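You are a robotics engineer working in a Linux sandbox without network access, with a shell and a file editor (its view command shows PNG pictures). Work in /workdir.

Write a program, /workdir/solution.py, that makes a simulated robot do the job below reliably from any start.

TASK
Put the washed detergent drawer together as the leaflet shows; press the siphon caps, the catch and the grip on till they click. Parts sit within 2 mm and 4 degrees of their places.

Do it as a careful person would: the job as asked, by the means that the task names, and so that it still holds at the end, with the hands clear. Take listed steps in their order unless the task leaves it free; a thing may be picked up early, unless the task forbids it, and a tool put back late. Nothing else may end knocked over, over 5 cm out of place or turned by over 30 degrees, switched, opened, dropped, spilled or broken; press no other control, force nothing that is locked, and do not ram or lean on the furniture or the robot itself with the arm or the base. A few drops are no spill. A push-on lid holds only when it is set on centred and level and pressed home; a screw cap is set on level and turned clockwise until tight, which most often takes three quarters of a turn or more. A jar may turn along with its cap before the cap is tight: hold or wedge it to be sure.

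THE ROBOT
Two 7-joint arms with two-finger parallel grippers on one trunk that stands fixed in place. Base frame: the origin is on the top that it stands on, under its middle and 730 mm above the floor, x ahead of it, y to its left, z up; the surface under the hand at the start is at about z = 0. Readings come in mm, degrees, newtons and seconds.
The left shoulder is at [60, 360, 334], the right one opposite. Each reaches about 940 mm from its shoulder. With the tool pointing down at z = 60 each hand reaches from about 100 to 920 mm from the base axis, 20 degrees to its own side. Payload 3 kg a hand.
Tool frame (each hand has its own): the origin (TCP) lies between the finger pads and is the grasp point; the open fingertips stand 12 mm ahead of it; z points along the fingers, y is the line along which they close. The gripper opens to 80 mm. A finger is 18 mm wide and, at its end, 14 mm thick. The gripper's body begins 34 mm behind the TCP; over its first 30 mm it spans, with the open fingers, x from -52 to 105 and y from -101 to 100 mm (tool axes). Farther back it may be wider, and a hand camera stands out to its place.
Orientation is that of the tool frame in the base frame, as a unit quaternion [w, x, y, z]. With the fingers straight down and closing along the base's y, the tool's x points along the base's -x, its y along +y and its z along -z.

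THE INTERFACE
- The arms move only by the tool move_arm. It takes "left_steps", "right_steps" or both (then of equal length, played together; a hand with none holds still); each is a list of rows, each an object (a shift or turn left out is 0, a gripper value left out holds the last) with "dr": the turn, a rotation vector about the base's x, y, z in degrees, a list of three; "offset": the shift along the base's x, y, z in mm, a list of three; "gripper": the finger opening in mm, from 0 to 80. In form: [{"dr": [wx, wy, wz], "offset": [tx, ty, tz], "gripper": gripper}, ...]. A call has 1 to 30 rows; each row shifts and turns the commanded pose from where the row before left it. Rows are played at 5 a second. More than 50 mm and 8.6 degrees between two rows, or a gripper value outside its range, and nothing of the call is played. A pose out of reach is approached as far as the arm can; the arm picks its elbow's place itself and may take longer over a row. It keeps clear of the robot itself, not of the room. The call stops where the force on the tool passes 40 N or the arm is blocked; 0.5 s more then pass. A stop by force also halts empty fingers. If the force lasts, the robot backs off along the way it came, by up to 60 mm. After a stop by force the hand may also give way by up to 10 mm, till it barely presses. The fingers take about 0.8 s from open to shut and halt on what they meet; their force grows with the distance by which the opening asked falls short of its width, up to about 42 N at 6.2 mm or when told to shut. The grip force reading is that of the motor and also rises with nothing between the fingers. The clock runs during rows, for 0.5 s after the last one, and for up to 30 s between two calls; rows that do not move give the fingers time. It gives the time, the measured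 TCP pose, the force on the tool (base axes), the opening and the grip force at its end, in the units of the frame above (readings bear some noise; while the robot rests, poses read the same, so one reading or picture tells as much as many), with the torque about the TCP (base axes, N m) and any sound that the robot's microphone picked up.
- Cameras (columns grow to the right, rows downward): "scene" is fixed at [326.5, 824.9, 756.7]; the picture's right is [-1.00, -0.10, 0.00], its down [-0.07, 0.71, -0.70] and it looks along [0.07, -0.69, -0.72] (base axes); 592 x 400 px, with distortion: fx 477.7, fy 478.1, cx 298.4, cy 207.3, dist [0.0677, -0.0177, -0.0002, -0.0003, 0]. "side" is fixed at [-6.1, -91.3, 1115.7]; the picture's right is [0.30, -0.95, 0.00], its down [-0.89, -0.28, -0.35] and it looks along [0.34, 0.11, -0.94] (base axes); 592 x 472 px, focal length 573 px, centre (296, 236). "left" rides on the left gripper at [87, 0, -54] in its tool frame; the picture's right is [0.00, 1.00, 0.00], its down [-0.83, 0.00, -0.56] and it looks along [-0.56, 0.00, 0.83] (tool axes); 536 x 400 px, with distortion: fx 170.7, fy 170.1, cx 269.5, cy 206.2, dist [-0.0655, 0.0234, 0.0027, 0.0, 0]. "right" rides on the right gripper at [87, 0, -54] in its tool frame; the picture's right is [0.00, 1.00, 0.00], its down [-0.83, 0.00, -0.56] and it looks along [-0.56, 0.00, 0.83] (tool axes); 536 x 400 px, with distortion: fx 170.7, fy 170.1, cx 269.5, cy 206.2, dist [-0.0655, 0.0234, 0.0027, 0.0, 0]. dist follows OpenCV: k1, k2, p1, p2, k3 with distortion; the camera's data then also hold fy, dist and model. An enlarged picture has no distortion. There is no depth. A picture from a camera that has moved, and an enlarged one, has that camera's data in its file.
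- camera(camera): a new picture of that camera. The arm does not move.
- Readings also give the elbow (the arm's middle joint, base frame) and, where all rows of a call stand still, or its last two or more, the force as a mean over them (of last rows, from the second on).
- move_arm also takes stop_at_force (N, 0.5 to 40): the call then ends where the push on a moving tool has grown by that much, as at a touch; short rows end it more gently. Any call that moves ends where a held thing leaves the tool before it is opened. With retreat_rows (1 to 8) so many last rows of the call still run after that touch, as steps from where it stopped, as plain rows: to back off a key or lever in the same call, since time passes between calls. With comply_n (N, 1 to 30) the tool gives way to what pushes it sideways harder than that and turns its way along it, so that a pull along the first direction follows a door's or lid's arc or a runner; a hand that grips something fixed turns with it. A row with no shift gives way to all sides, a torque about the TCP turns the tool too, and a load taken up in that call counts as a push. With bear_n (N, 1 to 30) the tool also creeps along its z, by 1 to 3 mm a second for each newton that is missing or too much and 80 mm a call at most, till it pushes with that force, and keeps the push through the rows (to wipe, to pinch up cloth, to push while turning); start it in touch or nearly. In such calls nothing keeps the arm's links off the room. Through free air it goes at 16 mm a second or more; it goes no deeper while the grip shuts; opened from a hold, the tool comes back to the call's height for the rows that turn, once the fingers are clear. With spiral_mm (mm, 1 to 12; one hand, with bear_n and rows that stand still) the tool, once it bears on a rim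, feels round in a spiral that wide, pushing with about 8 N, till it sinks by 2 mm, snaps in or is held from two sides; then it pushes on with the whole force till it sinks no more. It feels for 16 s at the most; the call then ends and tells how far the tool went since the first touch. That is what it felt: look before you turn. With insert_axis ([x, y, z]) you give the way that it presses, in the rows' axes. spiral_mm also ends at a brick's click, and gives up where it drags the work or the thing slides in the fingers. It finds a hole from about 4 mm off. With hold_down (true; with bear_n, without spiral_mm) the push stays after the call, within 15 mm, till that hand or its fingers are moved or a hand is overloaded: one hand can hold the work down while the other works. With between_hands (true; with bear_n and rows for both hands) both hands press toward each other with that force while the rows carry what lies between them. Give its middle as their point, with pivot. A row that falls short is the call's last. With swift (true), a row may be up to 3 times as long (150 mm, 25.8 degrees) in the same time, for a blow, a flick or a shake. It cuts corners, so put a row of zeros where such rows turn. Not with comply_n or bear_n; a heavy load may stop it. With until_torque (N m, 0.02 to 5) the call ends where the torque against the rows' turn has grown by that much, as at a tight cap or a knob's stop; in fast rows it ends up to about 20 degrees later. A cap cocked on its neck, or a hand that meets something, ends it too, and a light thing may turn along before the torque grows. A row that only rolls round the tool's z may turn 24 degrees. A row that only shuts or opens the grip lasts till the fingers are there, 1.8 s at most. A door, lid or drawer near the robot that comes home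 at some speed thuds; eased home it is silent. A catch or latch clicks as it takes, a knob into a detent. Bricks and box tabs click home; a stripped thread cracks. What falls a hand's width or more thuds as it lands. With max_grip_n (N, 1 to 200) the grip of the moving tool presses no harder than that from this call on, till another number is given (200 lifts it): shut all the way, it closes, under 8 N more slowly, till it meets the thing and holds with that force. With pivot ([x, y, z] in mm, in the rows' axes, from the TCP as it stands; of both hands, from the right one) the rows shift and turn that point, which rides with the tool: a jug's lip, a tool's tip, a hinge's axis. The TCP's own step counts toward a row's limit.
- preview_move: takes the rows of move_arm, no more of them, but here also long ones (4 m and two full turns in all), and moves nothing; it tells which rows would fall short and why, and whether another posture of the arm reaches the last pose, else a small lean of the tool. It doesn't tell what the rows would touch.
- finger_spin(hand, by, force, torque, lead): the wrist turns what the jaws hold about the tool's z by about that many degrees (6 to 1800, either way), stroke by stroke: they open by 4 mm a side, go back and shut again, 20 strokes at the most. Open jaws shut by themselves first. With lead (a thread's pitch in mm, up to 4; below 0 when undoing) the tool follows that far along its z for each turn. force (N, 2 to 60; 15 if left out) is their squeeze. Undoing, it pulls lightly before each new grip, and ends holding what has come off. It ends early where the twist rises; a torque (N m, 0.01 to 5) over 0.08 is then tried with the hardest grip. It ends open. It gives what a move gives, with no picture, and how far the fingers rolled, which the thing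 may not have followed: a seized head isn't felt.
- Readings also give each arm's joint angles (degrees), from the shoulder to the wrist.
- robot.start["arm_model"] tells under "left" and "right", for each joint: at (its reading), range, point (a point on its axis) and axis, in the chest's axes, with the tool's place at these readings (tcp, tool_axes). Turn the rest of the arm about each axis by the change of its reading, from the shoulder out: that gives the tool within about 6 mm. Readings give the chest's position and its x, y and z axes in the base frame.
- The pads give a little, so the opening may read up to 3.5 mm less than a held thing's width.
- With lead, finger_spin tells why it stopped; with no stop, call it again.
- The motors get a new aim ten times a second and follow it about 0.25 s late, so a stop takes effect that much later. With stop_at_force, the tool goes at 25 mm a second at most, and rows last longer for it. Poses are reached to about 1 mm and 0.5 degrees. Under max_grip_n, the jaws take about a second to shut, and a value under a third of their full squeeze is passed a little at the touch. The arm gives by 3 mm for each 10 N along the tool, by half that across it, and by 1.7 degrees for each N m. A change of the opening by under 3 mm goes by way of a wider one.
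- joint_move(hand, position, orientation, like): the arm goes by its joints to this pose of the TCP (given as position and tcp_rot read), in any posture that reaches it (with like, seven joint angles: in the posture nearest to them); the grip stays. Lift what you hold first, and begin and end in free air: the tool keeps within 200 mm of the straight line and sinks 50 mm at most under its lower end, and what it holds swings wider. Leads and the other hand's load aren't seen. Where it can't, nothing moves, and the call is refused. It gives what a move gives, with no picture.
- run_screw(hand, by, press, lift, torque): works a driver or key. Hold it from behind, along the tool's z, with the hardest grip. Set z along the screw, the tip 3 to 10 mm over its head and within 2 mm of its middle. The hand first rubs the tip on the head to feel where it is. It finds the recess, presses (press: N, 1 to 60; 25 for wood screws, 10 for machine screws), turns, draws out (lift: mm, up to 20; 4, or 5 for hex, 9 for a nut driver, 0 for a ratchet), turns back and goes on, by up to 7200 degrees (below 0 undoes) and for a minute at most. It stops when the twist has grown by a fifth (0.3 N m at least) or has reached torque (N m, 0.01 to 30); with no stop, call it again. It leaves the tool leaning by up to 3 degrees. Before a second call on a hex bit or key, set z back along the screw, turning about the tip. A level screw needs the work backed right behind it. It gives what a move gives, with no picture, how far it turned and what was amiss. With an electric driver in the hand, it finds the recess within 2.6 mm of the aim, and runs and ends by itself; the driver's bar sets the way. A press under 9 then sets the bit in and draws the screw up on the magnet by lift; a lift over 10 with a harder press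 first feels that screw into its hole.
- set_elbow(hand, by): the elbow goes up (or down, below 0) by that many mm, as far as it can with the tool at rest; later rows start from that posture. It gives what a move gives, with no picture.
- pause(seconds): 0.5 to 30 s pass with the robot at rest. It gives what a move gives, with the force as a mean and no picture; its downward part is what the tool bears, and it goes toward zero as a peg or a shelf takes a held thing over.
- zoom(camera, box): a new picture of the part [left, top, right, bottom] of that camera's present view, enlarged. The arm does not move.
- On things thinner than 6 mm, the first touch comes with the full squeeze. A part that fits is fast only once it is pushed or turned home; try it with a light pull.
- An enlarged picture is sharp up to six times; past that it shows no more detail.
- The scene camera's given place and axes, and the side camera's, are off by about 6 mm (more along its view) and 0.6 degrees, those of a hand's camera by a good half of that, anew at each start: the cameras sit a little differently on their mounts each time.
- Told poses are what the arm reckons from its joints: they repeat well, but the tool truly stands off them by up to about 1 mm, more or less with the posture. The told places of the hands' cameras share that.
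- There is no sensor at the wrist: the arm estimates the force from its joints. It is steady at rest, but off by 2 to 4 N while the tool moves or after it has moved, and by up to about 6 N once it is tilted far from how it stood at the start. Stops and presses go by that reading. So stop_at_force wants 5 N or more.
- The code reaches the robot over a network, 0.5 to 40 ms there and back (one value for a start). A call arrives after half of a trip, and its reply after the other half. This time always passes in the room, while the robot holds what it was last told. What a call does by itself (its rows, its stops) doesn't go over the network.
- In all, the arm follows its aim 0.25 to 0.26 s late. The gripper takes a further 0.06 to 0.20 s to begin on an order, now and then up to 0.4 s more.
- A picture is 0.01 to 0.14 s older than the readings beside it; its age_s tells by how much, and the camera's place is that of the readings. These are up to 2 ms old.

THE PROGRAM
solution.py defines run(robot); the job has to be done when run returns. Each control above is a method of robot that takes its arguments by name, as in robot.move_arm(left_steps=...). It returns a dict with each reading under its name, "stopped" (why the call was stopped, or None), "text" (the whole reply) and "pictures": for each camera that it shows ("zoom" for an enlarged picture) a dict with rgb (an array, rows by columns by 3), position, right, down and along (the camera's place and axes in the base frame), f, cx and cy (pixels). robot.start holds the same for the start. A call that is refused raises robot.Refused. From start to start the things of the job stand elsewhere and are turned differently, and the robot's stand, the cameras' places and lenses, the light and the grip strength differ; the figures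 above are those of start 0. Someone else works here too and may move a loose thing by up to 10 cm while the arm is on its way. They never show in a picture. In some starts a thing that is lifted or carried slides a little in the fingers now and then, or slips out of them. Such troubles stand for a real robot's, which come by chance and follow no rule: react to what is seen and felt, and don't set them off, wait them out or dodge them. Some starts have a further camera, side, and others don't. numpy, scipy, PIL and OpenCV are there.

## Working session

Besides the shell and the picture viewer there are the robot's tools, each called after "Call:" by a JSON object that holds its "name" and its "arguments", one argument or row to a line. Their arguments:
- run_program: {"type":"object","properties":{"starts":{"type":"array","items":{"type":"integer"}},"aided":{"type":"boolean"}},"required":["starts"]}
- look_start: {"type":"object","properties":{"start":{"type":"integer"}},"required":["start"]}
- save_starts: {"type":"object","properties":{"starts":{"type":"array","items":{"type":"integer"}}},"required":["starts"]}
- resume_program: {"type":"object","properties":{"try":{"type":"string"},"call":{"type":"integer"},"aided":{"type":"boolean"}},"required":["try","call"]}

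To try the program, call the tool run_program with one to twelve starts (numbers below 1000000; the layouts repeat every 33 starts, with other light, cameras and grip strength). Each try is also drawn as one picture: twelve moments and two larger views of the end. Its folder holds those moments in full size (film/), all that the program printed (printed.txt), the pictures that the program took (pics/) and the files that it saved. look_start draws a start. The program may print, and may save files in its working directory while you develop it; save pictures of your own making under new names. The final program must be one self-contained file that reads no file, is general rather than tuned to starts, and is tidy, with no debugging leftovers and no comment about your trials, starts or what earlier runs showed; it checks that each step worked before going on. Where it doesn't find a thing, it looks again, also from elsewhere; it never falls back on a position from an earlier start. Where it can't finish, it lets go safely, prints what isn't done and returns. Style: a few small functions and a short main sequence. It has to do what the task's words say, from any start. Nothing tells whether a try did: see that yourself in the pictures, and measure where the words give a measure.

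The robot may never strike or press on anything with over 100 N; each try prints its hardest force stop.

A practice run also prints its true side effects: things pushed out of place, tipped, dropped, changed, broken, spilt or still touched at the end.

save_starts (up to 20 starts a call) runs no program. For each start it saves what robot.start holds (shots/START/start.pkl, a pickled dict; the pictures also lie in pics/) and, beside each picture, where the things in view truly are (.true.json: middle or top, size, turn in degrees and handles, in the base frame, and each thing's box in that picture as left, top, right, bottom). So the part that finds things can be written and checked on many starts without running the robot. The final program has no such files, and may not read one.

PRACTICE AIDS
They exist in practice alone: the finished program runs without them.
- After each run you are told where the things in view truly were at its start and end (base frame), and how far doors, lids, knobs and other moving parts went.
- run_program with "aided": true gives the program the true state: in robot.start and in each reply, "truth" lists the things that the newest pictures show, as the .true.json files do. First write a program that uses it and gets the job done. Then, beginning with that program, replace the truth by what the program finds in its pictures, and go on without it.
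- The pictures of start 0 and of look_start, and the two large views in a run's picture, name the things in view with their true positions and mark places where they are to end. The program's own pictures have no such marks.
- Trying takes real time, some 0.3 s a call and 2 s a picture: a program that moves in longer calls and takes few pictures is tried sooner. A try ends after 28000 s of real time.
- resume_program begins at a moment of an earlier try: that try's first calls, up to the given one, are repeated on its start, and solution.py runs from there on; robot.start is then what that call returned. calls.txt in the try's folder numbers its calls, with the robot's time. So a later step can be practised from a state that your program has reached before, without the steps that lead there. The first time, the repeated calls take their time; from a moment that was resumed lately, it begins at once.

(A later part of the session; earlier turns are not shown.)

```bash
cd /workdir && cat t_plan.py && cat tr.py mont.py && cat t_find.py && ls runs && ls runs/009_start39 && cat runs/009_start39/log.txt | grep -v ' fit ' | cut -c1-230 | head -230
```

```text
from ds import *
import tr
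def world(n):
    r=R(); r.start=tr.start(n); b=Bench(r); T=true_poses(tr.truth(n)); b.poses=dict(T)
    if RACK not in T: T[RACK]=shift(348,525)
    b.area=T[RACK][:2,3]+[(-408,-1015),(432,365)]
    for a in b.arms: b.readings[a.name+'_joint angles']=a.REST*a.signs
    return b,T
if __name__=='__main__':
  for n in map(int,sys.argv[1:]):
    b,T=world(n); line=f'{n:2d}'; t=time.time()
    for th in STEPS:
        if th in T:
            p=plan_transfer(b,th,seats(b,th))
            line+=' | '+th.name.split()[-1][:3]+(' NONE      ' if p[0]==np.inf else ' %s %4.1f %3.0f'%(p[1].name[0],p[0],np.degrees(np.arccos(-(p[5]@inv(p[2]))[2,2].clip(-1,1)))))
        else: line+=' | ?             '
        b.poses[th]=seats(b,th)[0]
    print(line,'%.0fs'%(time.time()-t),flush=True)
import json,glob,pickle
def truth(s):
    T={}
    for f in sorted(glob.glob(f'/workdir/shots/{s}/pics/*.true.json')):
        for t in json.load(open(f))['things']:
            T[(t['name'],tuple(t['centre']))]=t
    return sorted(T.values(),key=lambda t:t['name'])
def start(s): return pickle.load(open(f'/workdir/shots/{s}/start.pkl','rb'))
import sys,cv2,numpy as np
def mont(files,out,cols=3,scale=1.0,label=True):
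    ims=[cv2.imread(f) if isinstance(f,str) else f for f in files]
    h=max(i.shape[0] for i in ims); w=max(i.shape[1] for i in ims)
    o=[]
    for f,i in zip(files,ims):
        c=np.zeros((h,w,3),np.uint8); c[:i.shape[0],:i.shape[1]]=i
        c=cv2.resize(c,None,fx=scale,fy=scale,interpolation=cv2.INTER_AREA if scale<1 else cv2.INTER_CUBIC)
        if label and isinstance(f,str): cv2.putText(c,f.split('/')[-1][:-4],(3,14),0,0.45,(0,255,255),1)
        o.append(c)
    while len(o)%cols: o.append(np.zeros_like(o[0]))
    cv2.imwrite(out,np.vstack([np.hstack(o[i:i+cols]) for i in range(0,len(o),cols)]))
if __name__=='__main__':
    mont(sys.argv[4:],sys.argv[1],int(sys.argv[2]),float(sys.argv[3]))
from ds import *
PP=pickle.load(open('poses.pkl','rb')); M=pickle.load(open('mounts.pkl','rb'))
for n in map(int,sys.argv[1:]) if sys.argv[1:] else RUNS:
    b,V,T=dataset(n); vs=[v for v in V if v.tag=='survey']; t=time.time(); PP[n]['leaflet']=T[LEAFLET]
    area=np.array([(-300,-1100),(1000,1100)]); G=grid(area,0,10); tv=colour_vote('table',vs,b.obstacles()[1:],area)(G)>0.6
    xs=G[0,tv.sum(0)>35,0]; ys=G[tv.sum(1)>25,0,1]; area=np.array([(xs.min(),ys.min()),(xs.max(),ys.max())])
    line=f'{n} {(area-T[RACK][:2,3]).ravel().astype(int)}'
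    for th in [LEAFLET,BODY,RACK,GATE,SHORT,CATCH,STEPS[4],STEPS[3],COVER,PANEL,GRIP,LONG]:
        sc=b.obstacles()[1:]; vote=colour_vote(th.colour,vs,sc,area)
        rests=[np.eye(4)]+[turn(X,90)]*(th is LONG)
        C=candidates(th,vote,area,rests); C=[c for c in C if c[0]>0.5*C[0][0]]
        lee=[6,6,3,3,3,4] if th is LONG else [10,10,2,.3,.3,4]
        F=[]
        for m,p in C:
            al=[p@f for f in th.shape.lookalikes() if (p@f)[2,2]>p[2,2]-.1]
            F.append((m,*max((fit(th,a,vs,sc,lee,(th.shape.size.max()/5,16)) for a in al),key=lambda f:f[1])))
        F.sort(key=lambda f:-f[0]*f[2]); p=F[0][1]; b.poses[th]=p; tp=PP[n][th.name]
        d=lambda p:norm(carry(p,th.shape.middle)-carry(tp,th.shape.middle))
        w=[m*q for m,p,q in F if d(p)>20]; ang=norm(step_between(tp,p)[3:])
        if d(p)>5 or w and w[0]>.6*F[0][0]*F[0][2] or ang>5 and th in ALL[:3]: line+=f' | {th.name} a{ang:.0f} '+'c%.2f e%.2f d%.0f'%(F[0][0],F[0][2],d(p))+(' rival %.2f'%(w[0]/F[0][0]/F[0][2]) if w else '')
        if th is BODY:
            for a,m in zip(b.arms,M[n]): a.mount=m
    print(line,'%.0fs'%(time.time()-t))
003_start0
004_start9
005_start12
005_start27
006_start12
007_start9
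008_start35
008_start37
008_start42
008_start44
008_start50
008_start52
008_start57
008_start59
008_start63
008_start65
009_start24
009_start39
009_start40
009_start47
calls.txt
film
film.png
log.pkl
log.txt
pics
printed.txt
solution.py
   1     0    truth detergent drawer body (365.0, 65.0, 28.0) -95.0 0
   1     0    truth long divider (469.0, 368.0, 26.0) 96.0 0
   1     0    truth short divider (348.0, 375.0, 29.0) -90.0 0
   1     0    truth liquid gate (288.0, 375.0, 37.0) -90.0 0
   1     0    truth filling cover (418.0, -321.0, 11.0) -116.0 0
   1     0    truth front panel (606.0, -265.0, 41.0) -172.0 0
   1     0    truth siphon cap (390.0, -129.0, 20.0) 128.0 0
   1     0    truth siphon cap (144.0, 54.0, 20.0) 106.0 0
   1     0    truth pull grip (190.0, -64.0, 8.0) 96.0 0
   1     0    truth release catch (205.0, -171.0, 15.0) -132.0 0
   1     0    truth leaflet (655.0, 63.0, 133.0) -85.0 0
   1     0    take_stock l move_ 2 [-40.   0.  60.]  -> [533.6, 278.6, 378.1] F [-0.2, 0.1, -0.5] w 80.0 left joints allow a turn about the tool's z of: [220.0, -110.0]
   2     0    take_stock r move_ 2 [-40.   0.  60.]  -> [563.5, -226.1, 410.0] F [-0.3, 1.2, -1.8] w 80.0 right joints allow a turn about the tool's z of: [100.0, -220.0]
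   2     0 > survey
   3     0    go r joint    -> [320.4, -359.8, 659.8] F [0.1, -0.8, -0.9] w 80.0 
   4     0    go l joint    -> [400.1, 339.8, 405.6] F [0.3, 0.3, -2.7] w 80.0 
   6     5    go l joint    -> [378.3, 228.0, 410.8] F [-0.1, 1.4, -0.8] w 80.0 
   7     6    go l joint    -> [305.6, 105.7, 404.8] F [0.0, 1.2, -0.3] w 80.0 
   9     8    go l joint    -> [444.3, 5.8, 404.8] F [-1.0, 0.5, 0.0] w 80.0 
  11    10    go l joint    -> [492.1, 312.5, 405.0] F [0.1, 0.3, -1.1] w 80.0 
  13    14    go l joint    -> [446.1, 331.8, 615.5] F [1.5, -0.4, -1.3] w 80.0 
  14    17    go l joint    -> [320.8, 360.0, 658.7] F [0.7, 0.7, 0.1] w 80.0 
  15    19    go r joint    -> [399.5, -339.5, 405.4] F [-0.8, -0.1, -1.5] w 80.0 
  17    21    go r joint    -> [304.8, -104.8, 405.3] F [-0.4, 0.6, -1.1] w 80.0 
  19    22    go r joint    -> [443.9, -6.1, 405.2] F [-1.0, 0.7, -1.0] w 80.0 
  21    24    go r joint    -> [492.8, -312.4, 405.5] F [0.5, 0.5, 0.4] w 80.0 
  22    29 < survey cpu 1 
  22    29 > search leaflet
  22    29 < search leaflet cpu 7 [555.5  54.1  -0.1] yaw -84.2 tilt 0.2
  22    29 > search drawer body
  22    29 < search drawer body cpu 17 [368.6  80.8   0.3] yaw -95.3 tilt 0.0
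  22    29 > calibrate right
  23    29    go r joint    -> [430.8, 29.4, 162.2] F [0.8, 0.5, -0.5] w 80.0 
  25    56    go r joint    -> [404.8, 129.9, 161.9] F [-0.4, 0.3, -1.5] w 80.0 
  27    59    go r joint    -> [325.2, 43.3, 197.6] F [-0.3, 0.6, -1.3] w 80.0 
  28    65 < calibrate right cpu 2 
  28    65 > calibrate left
  29    65    go r joint    -> [321.0, -360.4, 659.5] F [-0.1, 0.4, -0.4] w 80.0 
  30    69    go l joint    -> [324.6, 86.4, 197.3] F [0.3, 0.2, 0.0] w 80.0 
  32    72    go l joint    -> [438.4, 64.2, 161.7] F [-0.9, 0.9, -0.2] w 80.0 
  34    76    go l joint    -> [366.9, -10.0, 161.6] F [-1.1, 1.4, 0.0] w 80.0 
  35    79 < calibrate left cpu 2 
  35    79 > search rack
  35    79 < search rack cpu 12 [346.  375.6  -0.2] yaw 0.1 tilt 0.0
  35    79 > search short divider
  35    79 < search short divider cpu 3 [347.5 376.8  -0.2] yaw 91.8 tilt 0.0
  35    79 > search liquid gate
  35    79 < search liquid gate cpu 3 [290.6 376.2   0.4] yaw 82.7 tilt 0.0
  35    79 > search blue siphon cap
  35    79 < search blue siphon cap cpu 3 [ 389.5 -130.1   -0.1] yaw -84.4 tilt 0.0
  35    79 > search green siphon cap
  35    79 < search green siphon cap cpu 2 [142.   53.7  -0. ] yaw 126.5 tilt 0.0
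  35    79 > search filling cover
  35    79 < search filling cover cpu 3 [ 418.9 -321.3   -1. ] yaw 63.8 tilt 0.0
  35    79 > search release catch
  35    79 < search release catch cpu 3 [ 204.5 -172.    -0.7] yaw -120.3 tilt 0.0
  35    79 > search front panel
  35    79 < search front panel cpu 7 [ 606.5 -264.7   -0.1] yaw -171.6 tilt 0.0
  35    79 > search pull grip
  35    79 < search pull grip cpu 3 [188.  -65.4  -0.6] yaw 96.4 tilt 0.0
  35    79 > search long divider
  35    79 < search long divider cpu 8 [468.1 369.5  -0.2] yaw 96.6 tilt 1.0
  35    79 > assemble long divider
  35    79 > locate long divider
  35    79 > inspect long divider
  36    79    go l joint    -> [476.4, 342.0, 168.2] F [0.3, 0.2, -0.6] w 80.0 
  37   111    go l joint    -> [502.3, 387.4, 128.2] F [-0.7, -0.3, -1.0] w 80.0 
  38   112 < inspect long divider cpu 1 True
  38   112 < locate long divider cpu 1 
  38   112 > plan_transfer long divider
  38   112 < plan_transfer long divider cpu 0 
  38   112 > pick left long divider
  39   112    go l joint    -> [471.8, 346.1, 102.2] F [-0.1, 1.2, 0.0] w 80.0 
  41   120    pick l move_ 1 [0 0 0]  -> [470.8, 346.6, 101.9] F [0.2, 1.1, 0.4] w 22.2 left joints allow a turn about the tool's z of: [310.0, -20.0]
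  42   122    pick l move_ 2 [ -0.2   3.6 -24.9]  -> [470.7, 349.9, 76.9] F [0.1, -0.4, -1.4] w 22.2 left joints allow a turn about the tool's z of: [350.0, -30.0]
  43   123    settle l move_ 2 [ -0.   -0.5 -29.9]  -> [470.9, 350.0, 46.3] F [-0.2, 0.8, -0.1] w 22.2 left joints allow a turn about the tool's z of: [350.0, -70.0]
  44   124    settle l move_ 1 [-0.2 -0.6  0.7]  -> [470.8, 349.8, 47.7] F [-0.5, 0.6, -0.7] w 22.2 left joints allow a turn about the tool's z of: [350.0, -70.0]
  45   124    settle l move_ 1 [-0.1 -0.4 -0.7]  -> [470.2, 348.9, 47.4] F [-0.1, 0.7, -1.5] w 22.2 left joints allow a turn about the tool's z of: [350.0, -70.0]
  46   125    settle l move_ 1 [ 0.5  0.5 -0.4]  -> [470.7, 349.8, 46.4] F [0.2, 0.5, -1.0] w 22.2 left joints allow a turn about the tool's z of: [350.0, -70.0]
  47   126    pick l move_ 1 [0 0 0]  -> [471.2, 349.7, 46.4] F [-0.1, 0.3, -0.9] w 3.1 left joints allow a turn about the tool's z of: [350.0, -70.0]
  48   127    truth long divider (469.0, 368.0, 57.0) 96.0 0
  48   127    pick l move_ 4 [ 0.  0. 31.]  -> [471.5, 349.3, 77.7] F [-1.7, 0.9, -2.1] w 3.1 left joints allow a turn about the tool's z of: [350.0, -30.0]
  48   128 < pick left long divider cpu 0 
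  48   128 > insert left long divider
  49   128    truth long divider (569.0, 283.0, 308.0) -15.0 27
  49   128    go l joint    -> [543.6, 289.5, 317.6] F [0.4, -0.1, -1.1] w 3.1 
  50   132    truth long divider (368.0, 81.0, 108.0) -95.0 2
  50   132    go l joint    -> [369.8, 100.2, 128.3] F [-1.2, 1.5, -0.7] w 3.1 
  50   134 > aim left
  52   134 < aim left cpu 1 
  53   134    truth long divider (370.0, 80.0, 82.0) -95.0 1
  53   134    settle l move_ 2 [  1.5  -2.2 -25.6]  -> [371.9, 98.1, 102.9] F [-0.4, -0.1, -0.7] w 3.1 left joints allow a turn about the tool's z of: [160.0, -170.0]
  54   136    truth long divider (369.0, 80.0, 82.0) -95.0 1
  54   136    settle l move_ 1 [-0.6 -0.1 -0.2]  -> [370.8, 98.4, 102.6] F [-0.1, 0.3, -0.8] w 3.1 left joints allow a turn about the tool's z of: [160.0, -170.0]
  55   136    settle l move_ 1 [ 0.5 -0.4  0.1]  -> [371.8, 98.1, 102.4] F [-0.8, 0.6, -0.9] w 3.1 left joints allow a turn about the tool's z of: [160.0, -170.0]
  56   137    truth long divider (370.0, 79.0, 82.0) -95.0 1
  56   137    settle l move_ 1 [-0.5 -0.1  0.3]  -> [371.3, 97.3, 103.6] F [-0.7, 0.5, -0.8] w 3.1 left joints allow a turn about the tool's z of: [160.0, -170.0]
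  57   138    truth long divider (369.0, 79.0, 30.0) -95.0 0
  57   138    insert l move_ 28 [ -0.    0.7 -58.9] {'stop_at_force': 10} -> [371.0, 97.2, 50.5] F [-0.9, 0.0, 0.3] w 3.1 left joints allow a turn about the tool's z of: [200.0, -220.0] stopped in row 28 (left hand): the force on 
  58   144    truth long divider (369.0, 78.0, 30.0) -95.0 0
  58   144    insert l move_ 12 [  0.   0. -12.] {'stop_at_force': 25} -> [371.2, 97.0, 50.3] F [-0.5, 0.6, -0.5] w 3.1 left joints allow a turn about the tool's z of: [200.0, -220.0] stopped in row 11 (left hand): the force on th
  59   146    truth long divider (370.0, 78.0, 30.0) -95.0 0
  59   146    insert l move_ 1 [0 0 0]  -> [372.0, 97.8, 50.2] F [-0.5, -0.3, -0.1] w 16.4 left joints allow a turn about the tool's z of: [200.0, -220.0]
  60   148    insert l move_ 4 [ 0.2 -2.4 60. ]  -> [371.0, 95.6, 110.3] F [-0.5, 0.4, -1.0] w 16.4 left joints allow a turn about the tool's z of: [160.0, -170.0]
  61   149    insert l move_ 1 [0 0 0]  -> [371.2, 95.6, 110.2] F [-0.6, 0.4, -0.5] w 79.6 left joints allow a turn about the tool's z of: [160.0, -170.0]
  61   151 < insert left long divider cpu 1 
  61   151 > check left long divider
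  62   151    go l joint    -> [366.3, 111.1, 201.6] F [-0.4, 0.4, 0.2] w 79.6 
  65   152    go l joint    -> [427.2, 27.3, 166.1] F [-0.1, 1.4, -0.1] w 79.6 
  67   157 < check left long divider cpu 2 
  67   157 < assemble long divider cpu 5 
  67   157 > assemble short divider
  67   157 > locate short divider
  67   157 > inspect short divider
  68   157    go l joint    -> [320.8, 360.2, 659.0] F [0.5, 0.0, -0.4] w 79.6 
  69   162    go r joint    -> [346.3, 337.3, 118.4] F [-0.6, 0.1, -0.3] w 80.0 
  71   166    go r joint    -> [348.8, 399.2, 141.1] F [-0.3, -0.7, -0.7] w 80.0 
  72   171 < inspect short divider cpu 1 True
  72   171 < locate short divider cpu 1 
  72   171 > plan_transfer short divider
  72   171 < plan_transfer short divider cpu 0 
  72   171 > pick right short divider
  73   171    go r joint    -> [349.1, 378.1, 101.4] F [-0.3, -0.8, -0.3] w 80.0 
  75   172    pick r move_ 1 [0 0 0]  -> [349.1, 377.8, 100.2] F [0.1, 0.5, -0.8] w 21.4 right joints allow a turn about the tool's z of: [330.0, -20.0]
  76   174    pick r move_ 2 [ -1.8   0.1 -29.3]  -> [346.4, 378.6, 70.6] F [0.9, 0.2, -0.3] w 21.4 right joints allow a turn about the tool's z of: [330.0, -20.0]
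  77   175    settle r move_ 2 [  1.   -0.7 -29.7]  -> [348.0, 378.1, 41.7] F [0.7, 1.0, 0.2] w 21.4 right joints allow a turn about the tool's z of: [330.0, -20.0]
  78   176    settle r move_ 1 [-0.6 -0.2 -0.8]  -> [347.0, 377.8, 41.3] F [0.7, -0.5, -0.4] w 21.4 right joints allow a turn about the tool's z of: [330.0, -20.0]
  79   176    settle r move_ 1 [ 0.4  0.1 -0.4]  -> [347.2, 377.2, 39.6] F [0.3, 0.8, -0.5] w 21.4 right joints allow a turn about the tool's z of: [330.0, -20.0]
  80   177    settle r move_ 1 [0.2 0.7 1.3]  -> [348.2, 378.4, 41.6] F [0.5, 1.0, -0.1] w 21.4 right joints allow a turn about the tool's z of: [330.0, -20.0]
  81   178    pick r move_ 1 [0 0 0]  -> [348.1, 378.5, 41.7] F [-0.5, 0.5, -0.6] w 3.5 right joints allow a turn about the tool's z of: [330.0, -20.0]
  82   179    truth short divider (348.0, 375.0, 80.0) -90.0 0
  82   179    pick r move_ 6 [ 0.  0. 51.]  -> [348.1, 378.4, 92.4] F [-0.3, -0.2, -0.3] w 3.5 right joints allow a turn about the tool's z of: [330.0, -20.0]
  82   180 < pick right short divider cpu 0 
  82   180 > insert right short divider
  83   180    truth short divider (398.0, 76.0, 115.0) 175.0 0
  83   180    go r joint    -> [402.0, 75.2, 127.7] F [-1.4, -0.6, -0.6] w 3.5 
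  83   184 > aim right
  85   184 < aim right cpu 1 
  86   184    truth short divider (398.0, 76.0, 86.0) 175.0 1
  86   184    settle r move_ 2 [  0.9  -1.  -28.2]  -> [402.9, 74.8, 98.9] F [1.2, -1.1, -0.2] w 3.5 right joints allow a turn about the tool's z of: [280.0, -120.0]
  87   185    truth short divider (398.0, 74.0, 87.0) 175.0 1
  87   185    settle r move_ 1 [ 0.  -0.6  0.6]  -> [402.6, 73.6, 99.2] F [0.5, -0.2, -1.7] w 3.5 right joints allow a turn about the tool's z of: [280.0, -120.0]
  88   186    truth short divider (399.0, 76.0, 87.0) 175.0 1
  88   186    settle r move_ 1 [0.3 0.6 0.3]  -> [403.5, 74.8, 99.8] F [0.3, 0.3, -1.1] w 3.5 right joints allow a turn about the tool's z of: [280.0, -120.0]
  89   187    truth short divider (399.0, 75.0, 87.0) 176.0 0
  89   187    settle r move_ 1 [-0.6 -0.6 -0.3]  -> [403.0, 74.1, 99.4] F [0.6, 1.2, -0.5] w 3.5 right joints allow a turn about the tool's z of: [280.0, -120.0]
  90   187    truth short divider (399.0, 75.0, 78.0) 176.0 1
  90   187    insert r move_ 28 [ -0.1   0.1 -57.9] {'stop_at_force': 10} -> [403.4, 74.6, 90.4] F [0.0, 0.2, 0.7] w 3.5 right joints allow a turn about the tool's z of: [280.0, -120.0] stopped in row 8 (right hand): the force on 
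  91   190    truth long divider (369.0, 79.0, 29.0) -95.0 1
  91   190    truth short divider (400.0, 76.0, 75.0) 176.0 6
  91   190    insert r move_ 12 [  0.   0. -12.] {'stop_at_force': 25} -> [405.2, 74.7, 86.4] F [4.5, -0.4, 15.9] w 3.5 right joints allow a turn about the tool's z of: [280.0, -120.0]
  92   192    truth long divider (369.0, 78.0, 30.0) -95.0 1
  92   192    truth short divider (395.0, 75.0, 62.0) 176.0 48
  92   192    insert r move_ 1 [0 0 0]  -> [405.0, 74.5, 86.4] F [-0.1, 0.1, 0.3] w 16.4 right joints allow a turn about the tool's z of: [280.0, -120.0]
  93   194    insert r move_ 3 [ 0.7 -0.1 60. ]  -> [403.2, 73.9, 138.5] F [-0.4, 0.5, -0.7] w 16.4 right joints allow a turn about the tool's z of: [280.0, -120.0]
  94   196    insert r move_ 1 [0 0 0]  -> [403.4, 73.8, 138.5] F [-1.2, 0.0, -0.7] w 80.0 right joints allow a turn about the tool's z of: [280.0, -120.0]
  94   197 < insert right short divider cpu 1 
  94   197 > check right short divider
  95   197    go r joint    -> [439.9, 62.0, 157.8] F [0.7, -0.2, -1.2] w 80.0 
  98   198    go r joint    -> [363.7, -12.3, 157.8] F [0.8, 0.0, -1.0] w 80.0 
 100   202 < check right short divider cpu 2 
 100   202 < assemble short divider cpu 4 
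 100   202 > assemble liquid gate
 100   202 > locate liquid gate
 100   202 > inspect liquid gate
 101   202    go r joint    -> [289.8, 336.2, 126.3] F [-0.1, -0.4, -1.8] w 80.0 
 102   205 < inspect liquid gate cpu 0 True
 102   205 < locate liquid gate cpu 0 
 102   205 > plan_transfer liquid gate
 102   205 < plan_transfer liquid gate cpu 0 
 102   205 > pick right liquid gate
 103   205    go r joint    -> [281.5, 364.7, 123.3] F [0.6, -0.5, 0.4] w 80.0 
 104   207    go r joint    -> [289.7, 369.5, 114.3] F [0.1, 0.2, -1.1] w 80.0 
 105   208 < FAILED pick right liquid gate : the liquid gate is not where it was
 105   208 < FAILED assemble liquid gate : the liquid gate is not where it was
 105   208 Traceback (most recent call last):
  File "solution.py", line 1093, in run
    try: _run(_Robot(robot))
         ~~~~^^^^^^^^^^^^^^^
  File "solution.py", line 1036, in run
    assemble(bench, thing)
    ~~~~~~~~^^^^^^^^^^^^^^
  File "solution.py", line 1084, in g
    try: out = f(*a, **k)
               ~^^^^^^^^^
  File "solution.py", line 1027, in assemble
    pick(arm, thing, hold, width, joints)
    ~~~~^^^^^^^^^^^^^^^^^^^^^^^^^^^^^^^^^
  File "solution.py", line 1084, in g
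    try: out = f(*a, **k)
               ~^^^^^^^^^
  File "solution.py", line 957, in pick
    raise Failed(f'the {thing.name} is not where it was')
<run_path>.Failed: the liquid gate is not where it was
```

View /workdir/start0/pics/000_side.png

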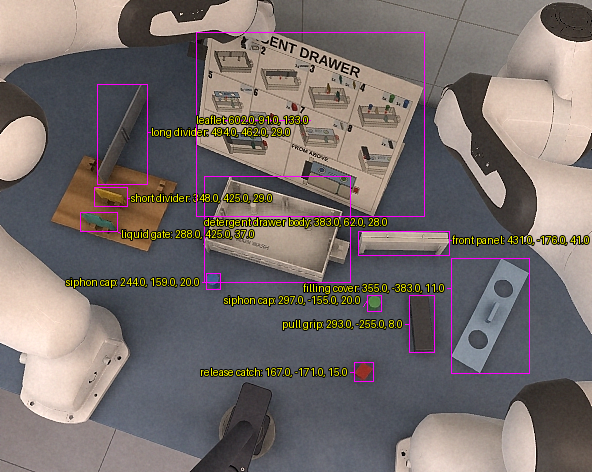

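```bash
cd /workdir && for r in 24 47; do echo == $r; cat runs/009_start$r/printed.txt | head -70; done; sed -e 's/[a-z]* joints allow.*\]//' runs/009_start47/log.txt | awk '/> assemble filling cover/{p=1} p' | cut -c1-200 | grep -v '^ *[0-9]* *[0-9]* [<>] \(locate\|inspect\|plan\)' | head -150
```

```text
== 24
  left over [-0.1 -0.7  4.5 -0.7 -0.2  0.1]
  left over [ 0.9 -1.9  4.4 -0.6 -0.1 -0.1]
  CHECK long divider [-0.   0.4  1.   0.1  0.2 -0. ] 0.53 0.58
  CHECK long divider [ 0.3  0.   0.  -0.6  0.1 -0.1] 0.52 0.65
  left over [ 0.4  0.5 52.1  0.3 -0.2 -0. ]
  left over [ 0.4  0.4 45.3  0.2 -0.9  0.1]
  CHECK short divider [-0.1 -0.  -6.9 -0.3 -0.4  0.1] 0.45 0.1
  CHECK short divider [ 0.2 -0.  -7.5 -0.1  0.6 -0.1] 0.49 0.09
  left over [ 0.4 -1.3  5.8 -0.2 -0.3  0.2]
  left over [ 0.4 -2.   5.8 -0.4 -0.3  0.1]
  CHECK liquid gate [ 0.   0.   1.8  0.5 -0.9 -0.2] 0.52 0.5
  CHECK liquid gate [ 0.3  0.2 -0.3  0.   0.1 -0.2] 0.49 0.45
  left over [ 0.  -0.4 29.7 -0.5 -0.3 -0.3]
  left over [ 1.2  0.8 27.1 -2.  -0.8 -0.4]
  CHECK blue siphon cap [-0.1  0.2  0.9 -0.6 -0.3 -0. ] 0.51 0.13
  CHECK blue siphon cap [ 0.1 -0.2  1.6  0.3  0.1 -0. ] 0.48 0.55
g
    try: out = f(*a, **k)
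               ~^^^^^^^^^
  File "solution.py", line 993, in insert
    arm.go(arm.reach(stroke[:-1] + [shift(z=3) @ stroke[-1]], bench.obstacles(BODY, *bench.fitted))[1])
    ~~~~~~^^^^^^^^^^^^^^^^^^^^^^^^^^^^^^^^^^^^^^^^^^^^^^^^^^^^^^^^^^^^^^^^^^^^^^^^^^^^^^^^^^^^^^^^^^^^^
  File "solution.py", line 514, in go
    raise Failed(f'the {self.name} arm could not move: {why}') from why
<run_path>.Failed: the right arm could not move: it found no way there; nothing moved

real 375 cpu 98
== 47
  left over [0.1 0.9 2.8 0.3 0.  0.2]
  left over [0.5 1.1 2.8 0.1 0.2 0.2]
  CHECK long divider [ 0.1 -0.1  0.9 -0.8  0.  -0.1] 0.42 0.44
  CHECK long divider [0.2 0.2 0.7 0.5 0.3 0.2] 0.42 0.41
  left over [-0.5  0.3 -3.8 -0.3  0.1 -0.1]
  CHECK short divider [ 0.7 -0.1  4.1  0.1  0.8  0.2] 0.41 0.46
  CHECK short divider [-0.4 -0.1  1.3  0.3  2.8 -0.1] 0.45 0.37
  left over [ 0.2  0.7 44.9  0.  -0.1  0.3]
  left over [ 3.2  1.  39.1 -0.   0.3 -0.3]
  CHECK liquid gate [ 0.5  0.   0.  -0.2 -2.1  1.8] 0.42 0.33
  CHECK liquid gate [0.  0.  0.1 0.1 0.  0.1] 0.45 0.09
  left over [ 0.8  0.2  1.2  0.1  0.1 -0.1]
  left over [ 0.3  0.3 -0.2  0.  -0.  -0.1]
  CHECK blue siphon cap [ 0.1  0.1  0.7 -0.6 -0.5  0. ] 0.52 0.47
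  CHECK blue siphon cap [-0.1  0.7 -0.   0.3  0.5  0. ] 0.53 0.45
  left over [-0.1 -0.3  7.3 -0.1  0.7  0.1]
  left over [-0.7 -0.6  6.5 -0.3  1.2 -0. ]
  CHECK green siphon cap [ 0.8 -0.3  1.5  0.1  0.   0. ] 0.46 0.29
  CHECK green siphon cap [-0.  -0.1  1.4 -0.6  0.1  0. ] 0.52 0.42
  left over [ 0.3 -0.4  3.9  0.  -0.1  0.3]
  left over [ 0.7 -0.9  3.8 -0.1 -0.3  0.4]
  CHECK filling cover [ 0.2 -0.   4.  -0.3 -0.   0.4] 0.49 0.49
  CHECK filling cover [-0.4  0.3  4.1  0.5  0.1  0.4] 0.51 0.51
  left over [-0.1 -0.2  0.1  0.3 -0.1 -0.1]
  left over [ 0.7 -0.8 -0.1  0.1 -0.1 -0.1]
  CHECK release catch [-0.  -0.3 -0.1 -0.2  0.5 -0.2] 0.48 0.57
  CHECK release catch [-0.1  0.   0.5  0.5 -0.5 -0.4] 0.51 0.53
  left over [ 0.1  0.1  5.8 -0.2 -0.1 -0. ]
  left over [ 0.4  0.4  1.5 -0.1 -0.1 -0. ]
  CHECK front panel [-0.  -0.1  1.9  0.1 -0.5 -0. ] 0.47 0.36
  CHECK front panel [-0.  -0.1  1.8  0.1 -0.5  0.1] 0.5 0.39
  left over [ 0.   0.3  9.2  0.3 -0.5 -0.2]
  left over [-0.2  0.5  7.6  0.  -0.6 -0.2]
  CHECK pull grip [ 0.4  0.3  4.1 -0.2 -0.  -0.2] 0.55 0.48
  CHECK pull grip [ 0.1  0.2  3.3  0.1  1.3 -0. ] 0.51 0.38
real 536 cpu 115
 239   389 > assemble filling cover
 240   389    go l joint    -> [312.6, -344.3, 109.8] F [2.4, 0.5, 0.6] w 80.2 
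 241   392    fit 66 view 75 filling cover match 0.65 moved [-1.1 -1.3 -0.8 -0.   0.  -0.2] [ 286.6 -375.5   -0.4] yaw -1.8 tilt 0.0
 241   392    fit 67 view 75 filling cover match 0.65 moved [ 0.  -0.1 -0.2 -0.   0.  -0. ] [ 286.6 -375.6   -0.6] yaw -1.8 tilt 0.0
 241   392 > pick left filling cover
 242   392    go l joint    -> [286.6, -375.6, 77.1] F [1.4, 0.6, 0.5] w 80.2 
 243   397    fit 68 view 76 filling cover match 0.85 moved [ 0.2  0.9  0.3 -0.  -0.1 -0.1] [ 286.8 -374.6   -0.1] yaw -1.8 tilt 0.1
 244   397    pick l move_ 1 [0 0 0]  -> [286.7, -375.6, 77.0] F [2.1, 0.6, 0.3] w 25.8 
 245   398    pick l move_ 2 [  0.1   0.6 -29.3]  -> [286.4, -375.3, 48.2] F [1.2, 0.1, 1.6] w 25.8 
 246   399    settle l move_ 2 [  0.5   0.3 -30.5]  -> [287.1, -374.8, 17.7] F [2.1, 0.4, 2.2] w 25.8 
 247   400    truth filling cover (287.0, -375.0, 11.0) -2.0 0
 247   400    pick l move_ 1 [0 0 0]  -> [286.9, -374.8, 17.6] F [1.5, -0.2, 1.5] w 7.6 
 248   401    truth filling cover (287.0, -374.0, 43.0) -2.0 0
 248   401    pick l move_ 4 [ 0.  0. 33.]  -> [286.9, -374.1, 49.9] F [2.3, -0.6, -0.9] w 7.6 
 248   402 < pick left filling cover cpu 0 
 248   402 > insert left filling cover
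 249   402    truth filling cover (461.0, -140.0, 113.0) -48.0 2
 249   402    go l joint    -> [460.8, -139.6, 119.3] F [0.8, -1.2, 0.6] w 7.6 
 250   405    truth liquid gate (351.0, 12.0, 7.0) -175.0 90
 250   405    truth filling cover (420.0, 9.0, 99.0) -83.0 0
 250   405    go l joint    -> [420.4, 8.6, 105.8] F [0.9, -0.8, 0.6] w 7.6 
 250   406 > aim left
 251   406    truth liquid gate (351.0, 12.0, 6.0) -175.0 90
 251   406    fit 69 view 77 filling cover match 0.58 moved [-0.2 -0.4 -0.1  0.1  0.1 -0.1] [420.7   7.3  87.8] yaw -83.1 tilt 0.1
 252   406    fit 70 view 78 drawer body match 0.64 moved [ 0.3  0.8 -0.1 -0.2  0.1  0.2] [384.3   5.   -0.2] yaw -82.9 tilt 0.2
 252   406 < aim left cpu 0 
 253   406    truth filling cover (420.0, 10.0, 71.0) -83.0 0
 253   406    settle l move_ 2 [ -0.4   2.5 -28.1]  -> [419.4, 10.3, 77.4] F [2.0, -0.5, -0.5] w 7.6 
 254   408    truth filling cover (420.0, 11.0, 72.0) -83.0 0
 254   408    settle l move_ 1 [0.6 0.8 0.3]  -> [419.9, 11.5, 78.4] F [1.8, 0.6, 0.5] w 7.6 
 255   409    truth filling cover (420.0, 12.0, 70.0) -83.0 1
 255   409    settle l move_ 1 [ 0.1 -0.4 -0.7]  -> [420.1, 11.6, 77.0] F [0.6, 0.0, 0.9] w 7.6 
 256   409    truth filling cover (420.0, 10.0, 71.0) -82.0 0
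 256   409    settle l move_ 1 [-0.1 -0.5  0.7]  -> [419.8, 10.3, 78.3] F [0.0, 0.0, -0.3] w 7.6 
 257   410    truth filling cover (421.0, 11.0, 66.0) -82.0 0
 257   410    insert l move_ 7 [  0.2   0.8 -12.6] {'stop_at_force': 10} -> [420.3, 10.7, 72.6] F [1.4, 0.8, 1.3] w 7.6  stopped in row 6 (left hand): the force on the tool changed by as much as was a
 258   412    truth long divider (388.0, 5.0, 30.0) -83.0 0
 258   412    truth filling cover (421.0, 10.0, 66.0) -82.0 0
 258   412    insert l move_ 12 [  0.   0. -12.] {'stop_at_force': 25} -> [420.7, 10.2, 72.5] F [1.4, 0.2, 1.5] w 7.6  stopped in row 12 (left hand): the force on the tool changed by as much as was as
 259   415    insert l move_ 1 [0 0 0]  -> [419.8, 10.4, 72.4] F [1.3, -0.7, 1.5] w 20.5 
 260   416    insert l move_ 3 [ 0.3  0.5 60. ]  -> [420.6, 11.6, 132.8] F [1.3, 0.4, -0.8] w 20.5 
 261   417    insert l move_ 1 [0 0 0]  -> [420.8, 11.6, 132.8] F [0.7, 0.6, -0.5] w 80.2 
 261   418 < insert left filling cover cpu 1 
 261   418 > check left filling cover
 262   418    go l joint    -> [453.4, 22.5, 161.8] F [1.1, -0.5, 0.1] w 80.2 
 263   421    fit 71 view 79 drawer body match 0.49 moved [-0.5 -0.5 -0.4  0.1 -0.  -0.1] [383.8   4.5  -0.6] yaw -83.0 tilt 0.2
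 264   421    fit 72 view 80 filling cover match 0.49 moved [-0.  -0.2  4.  -0.1  0.3  0.4] [419.6   8.8  54.3] yaw -82.6 tilt 0.4
 265   421    go l joint    -> [417.2, -77.2, 161.0] F [1.3, 1.2, 0.2] w 80.2 
 266   423    fit 73 view 81 drawer body match 0.51 moved [-0.  -0.1  0.5  0.2  0.1  0. ] [383.8   4.4  -0.1] yaw -83.0 tilt 0.2
 267   423    fit 74 view 82 filling cover match 0.51 moved [ 0.3  0.4  4.1  0.1 -0.5  0.4] [420.    9.2  54.9] yaw -82.6 tilt 0.3
 267   423 < check left filling cover cpu 1 
 267   423 < assemble filling cover cpu 3 
 267   423 > assemble release catch
 268   423    go l joint    -> [365.5, -254.6, 113.4] F [1.4, -0.3, 0.7] w 80.2 
 269   427    fit 75 view 83 release catch match 0.18 moved [ -3.9  -6.4   0.1   0.2   0.1 -11.6] [ 324.7 -274.7    0.1] yaw -105.8 tilt 0.2
 269   427    fit 76 view 83 release catch match 0.61 moved [ 1.9  0.1 -0.8  0.1  0.1 29.5] [ 330.5 -268.1   -0.9] yaw 25.3 tilt 0.2
 269   427    fit 77 view 83 release catch match 0.14 moved [ 5.7  5.3 -0.1 -0.  -0.  -1.8] [ 334.3 -263.    -0.2] yaw 84.1 tilt 0.0
 269   427    fit 78 view 83 release catch match 0.35 moved [ 1.9  0.2 -0.8  0.4  0.2 28.7] [ 330.5 -268.    -0.9] yaw -155.5 tilt 0.4
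 269   427    fit 79 view 83 release catch match 0.65 moved [-0.2 -0.1 -0.3  0.  -0.1  0.1] [ 330.3 -268.3   -1.2] yaw 25.5 tilt 0.1
 269   427    fit 80 view 83 release catch match 0.19 moved [-1.1 -2.7 -0.3 -0.1 -0.   0.2] [ 329.4 -270.9   -1.1] yaw 115.5 tilt 0.1
 269   427    fit 81 view 83 release catch match 0.36 moved [-0.3 -0.  -0.4  0.2  0.2 -0.7] [ 330.2 -268.2   -1.3] yaw -155.3 tilt 0.4
 269   427    fit 82 view 83 release catch match 0.31 moved [-2.7  0.9 -0.1  0.2  0.1 -0.3] [ 327.8 -267.2   -1. ] yaw -65.0 tilt 0.4
 269   427 > pick left release catch
 270   427    go l joint    -> [330.2, -268.2, 76.1] F [0.5, 1.5, 0.2] w 80.2 
 271   432    fit 83 view 84 release catch match 0.58 moved [ 0.3  1.1  0.8 -0.1 -0.3 -0.1] [ 330.7 -267.1   -0.1] yaw 25.2 tilt 0.1
 272   432    pick l move_ 1 [0 0 0]  -> [330.3, -268.2, 76.1] F [0.2, 1.1, -0.3] w 44.1 
 273   434    pick l move_ 2 [  0.6   0.9 -29.2]  -> [331.1, -267.5, 47.5] F [1.8, 0.4, 1.2] w 44.1 
 274   434    settle l move_ 2 [ -0.1   0.2 -30.6]  -> [331.3, -267.3, 16.3] F [1.8, 1.4, 1.6] w 44.1 
 275   435    settle l move_ 1 [-0.3 -0.   0.6]  -> [331.2, -266.8, 16.7] F [1.8, 0.8, 1.4] w 44.1 
 276   436    settle l move_ 1 [-0.2 -0.5  0.2]  -> [330.8, -267.9, 16.4] F [0.9, 0.6, -0.2] w 44.1 
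 277   437    settle l move_ 1 [0.2 0.6 0.5]  -> [331.1, -267.1, 17.8] F [2.4, 0.1, 0.6] w 44.1 
 278   437    truth release catch (331.0, -267.0, 15.0) 25.0 0
 278   437    pick l move_ 1 [0 0 0]  -> [331.1, -267.1, 17.8] F [2.2, 0.1, 1.0] w 25.8 
 279   438    truth release catch (331.0, -267.0, 48.0) 25.0 0
 279   438    pick l move_ 4 [ 0.  0. 33.]  -> [331.1, -267.1, 50.3] F [1.7, -0.6, -1.2] w 25.8 
 279   440 < pick left release catch cpu 0 
 279   440 > insert left release catch
 280   440    truth release catch (401.0, -131.0, 98.0) -83.0 1
 280   440    go l joint    -> [400.4, -131.3, 100.2] F [1.6, -0.9, 0.6] w 25.8 
 280   443 > aim left
 281   443    fit 84 view 85 release catch match 0.68 moved [-0.4  0.4  0.5  0.2  0.2 -0. ] [ 400.5 -131.7   82.6] yaw -82.6 tilt 0.6
 282   443    fit 85 view 86 drawer body match 0.52 moved [ 1.6  0.4  0.1 -0.1 -0.  -0. ] [385.4   4.8   0. ] yaw -83.0 tilt 0.2
 282   443 < aim left cpu 0 
 283   443    truth release catch (403.0, -132.0, 61.0) -83.0 0
 283   443    settle l move_ 2 [  1.4   0.6 -37.4]  -> [402.6, -131.7, 63.3] F [2.0, 1.3, 1.2] w 25.8 
 284   444    truth release catch (402.0, -130.0, 60.0) -83.0 0
 284   444    settle l move_ 1 [-0.8  1.  -0.5]  -> [401.5, -130.3, 62.8] F [0.4, -0.2, 1.8] w 25.8 
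 285   445    settle l move_ 1 [ 0.3 -0.4 -0. ]  -> [401.5, -130.3, 62.8] F [0.8, 0.0, 1.9] w 25.8 
 286   446    settle l move_ 1 [ 0.3 -0.4 -0. ]  -> [402.2, -130.6, 62.7] F [1.4, -0.1, 0.3] w 25.8 
 287   446    truth detergent drawer body (386.0, -9.0, 28.0) -83.0 0
 287   446    truth short divider (421.0, 9.0, 27.0) -172.0 0
 287   446    truth siphon cap (414.0, 69.0, 27.0) -48.0 0
 287   446    truth release catch (402.0, -131.0, 45.0) -83.0 0
 287   446    insert l move_ 9 [ -0.4  -0.1 -17.9] {'stop_at_force': 10} -> [401.7, -130.9, 47.9] F [0.9, -0.2, 1.3] w 25.8  heard: snap stopped in row 9 (left hand): the force on the tool changed by 
 288   449    truth detergent drawer body (387.0, -9.0, 28.0) -83.0 0
 288   449    truth long divider (389.0, 5.0, 30.0) -83.0 0
 288   449    truth short divider (422.0, 9.0, 27.0) -172.0 0
 288   449    truth liquid gate (352.0, 11.0, 6.0) -175.0 90
 288   449    truth filling cover (421.0, 9.0, 66.0) -82.0 0
 288   449    truth siphon cap (414.0, 69.0, 27.0) -47.0 0
 288   449    truth siphon cap (430.0, -51.0, 28.0) -80.0 0
 288   449    truth release catch (403.0, -131.0, 45.0) -83.0 0
 288   449    insert l move_ 12 [  0.   0. -12.] {'stop_at_force': 25} -> [402.5, -131.5, 47.7] F [2.4, -0.8, 0.1] w 25.8  stopped in row 12 (left hand): the force on the tool changed by as much as wa
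 289   452    insert l move_ 1 [0 0 0]  -> [402.0, -131.2, 47.5] F [1.7, 0.2, 0.3] w 37.6 
 290   453    insert l move_ 4 [-0.3  0.4 60. ]  -> [401.6, -130.1, 107.4] F [1.2, -0.7, 0.0] w 37.6 
 291   454    insert l move_ 1 [0 0 0]  -> [401.9, -130.3, 107.4] F [2.1, 0.1, -0.2] w 79.8 
 291   455 < insert left release catch cpu 0 
 291   455 > check left release catch
 292   455    go l joint    -> [454.9, 21.3, 162.4] F [1.0, -0.4, -0.4] w 79.8 
 293   458    fit 86 view 87 drawer body match 0.48 moved [-0.8 -1.5 -0.   0.   0.   0.1] [384.7   3.3  -0. ] yaw -82.9 tilt 0.2
 294   458    fit 87 view 88 release catch match 0.57 moved [-0.3  0.  -0.1  0.5  0.2 -0.2] [ 401.5 -132.7   29.9] yaw -83.0 tilt 0.6
 295   458    go l joint    -> [418.0, -79.0, 162.3] F [1.5, 2.4, -0.5] w 79.8 
 296   461    fit 88 view 89 drawer body match 0.51 moved [-0.1  0.1  0.2  0.1  0.   0. ] [384.6   3.3   0.2] yaw -82.9 tilt 0.2
 297   461    fit 89 view 90 release catch match 0.53 moved [ 0.   0.1  0.5 -0.4 -0.5 -0.4] [ 401.7 -132.5   30.5] yaw -83.2 tilt 0.5
 297   461 < check left release catch cpu 1 
 297   461 < assemble release catch cpu 3 
 297   461 > assemble front panel
 298   461    go l joint    -> [321.0, 359.9, 659.8] F [2.7, 0.0, -1.3] w 79.8 
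 299   467    go r joint    -> [552.1, -246.5, 143.4] F [-0.1, -0.9, 0.1] w 80.2 
 300   470    fit 90 view 91 front panel match 0.41 moved [ 3.4  0.8 -0.1  0.1 -0.2  0.3] [ 591.2 -223.3    0. ] yaw 5.1 tilt 0.3
 300   470    fit 91 view 91 front panel match 0.16 moved [-5.2 -6.7 -0.3  0.  -0.1  0.1] [ 582.6 -230.8   -0.1] yaw -175.1 tilt 0.2
 300   470    fit 92 view 91 front panel match 0.41 moved [ 0.1  0.   0.   0.  -0.2  0. ] [ 591.2 -223.3    0.1] yaw 5.1 tilt 0.5
 300   470    fit 93 view 91 front panel match 0.17 moved [ 1.5 -0.1  0.3 -0.   0.1  0.7] [ 592.6 -223.4    0.4] yaw -174.2 tilt 0.2
 300   470 > pick right front panel
 301   470    go r joint    -> [591.6, -244.1, 129.6] F [-2.1, -0.5, 0.2] w 80.2 
 302   474    fit 94 view 92 front panel match 0.34 moved [-0.9 -0.2  0.5  0.   0.2 -0.1] [ 590.3 -223.5    0.5] yaw 4.9 tilt 0.1
 303   474    pick r move_ 1 [0 0 0]  -> [591.9, -243.8, 129.9] F [-1.1, -0.2, 0.1] w 39.9 
 304   475    pick r move_ 2 [ -0.3  -0.9 -29.3]  -> [591.6, -244.6, 101.4] F [-1.4, -0.7, 2.8] w 39.9 
 305   476    settle r move_ 2 [  0.   -0.1 -30.8]  -> [591.4, -244.2, 69.6] F [-0.5, -0.8, -1.0] w 39.9 
 306   477    settle r move_ 1 [ 0.2 -0.5  1. ]  -> [591.6, -245.0, 70.9] F [-0.5, -1.5, 1.1] w 39.9 
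 307   478    truth front panel (590.0, -224.0, 41.0) 5.0 0
 307   478    pick r move_ 1 [0 0 0]  -> [591.5, -244.9, 70.8] F [0.0, -0.4, 0.4] w 21.7 
 308   479    truth front panel (589.0, -224.0, 72.0) 5.0 0
 308   479    pick r move_ 4 [ 0.  0. 31.]  -> [591.2, -245.2, 102.0] F [-1.6, -2.6, -2.4] w 21.7 
 308   480 < pick right front panel cpu 0 
 308   480 > insert right front panel
 309   480    truth front panel (541.0, -107.0, 226.0) 113.0 6
 309   480    go r joint    -> [557.8, -99.7, 258.5] F [-1.2, -2.2, 0.2] w 21.7 
 310   484    truth front panel (369.0, 129.0, 128.0) -83.0 1
 310   484    go r joint    -> [348.7, 125.6, 158.1] F [-1.7, -2.1, -0.8] w 21.7 
 310   488 > aim right
 311   488    fit 95 view 93 front panel match 0.28 moved [-0.4 -0.5  0.3  0.1  0.3  0.1] [369.2 128.5  88. ] yaw -82.8 tilt 0.8
 312   488    fit 96 view 94 drawer body match 0.49 moved [ 2.   2.4 -0.1  0.1 -0.3  0.2] [386.6   5.7   0.1] yaw -82.7 tilt 0.2
 312   488 < aim right cpu 0 
 313   488    truth front panel (370.0, 131.0, 100.0) -83.0 1
 313   488    settle r move_ 2 [  0.2   2.3 -28.4]  -> [349.2, 128.0, 130.2] F [-0.8, -1.3, -1.1] w 21.7 
 314   489    truth front panel (370.0, 131.0, 99.0) -83.0 1
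 314   489    settle r move_ 1 [-0.3 -0.1 -0.5]  -> [348.8, 128.1, 129.4] F [-1.3, -1.2, -0.6] w 21.7 
 315   490    truth short divider (422.0, 9.0, 27.0) -173.0 0
 315   490    truth liquid gate (352.0, 12.0, 6.0) -175.0 90
```

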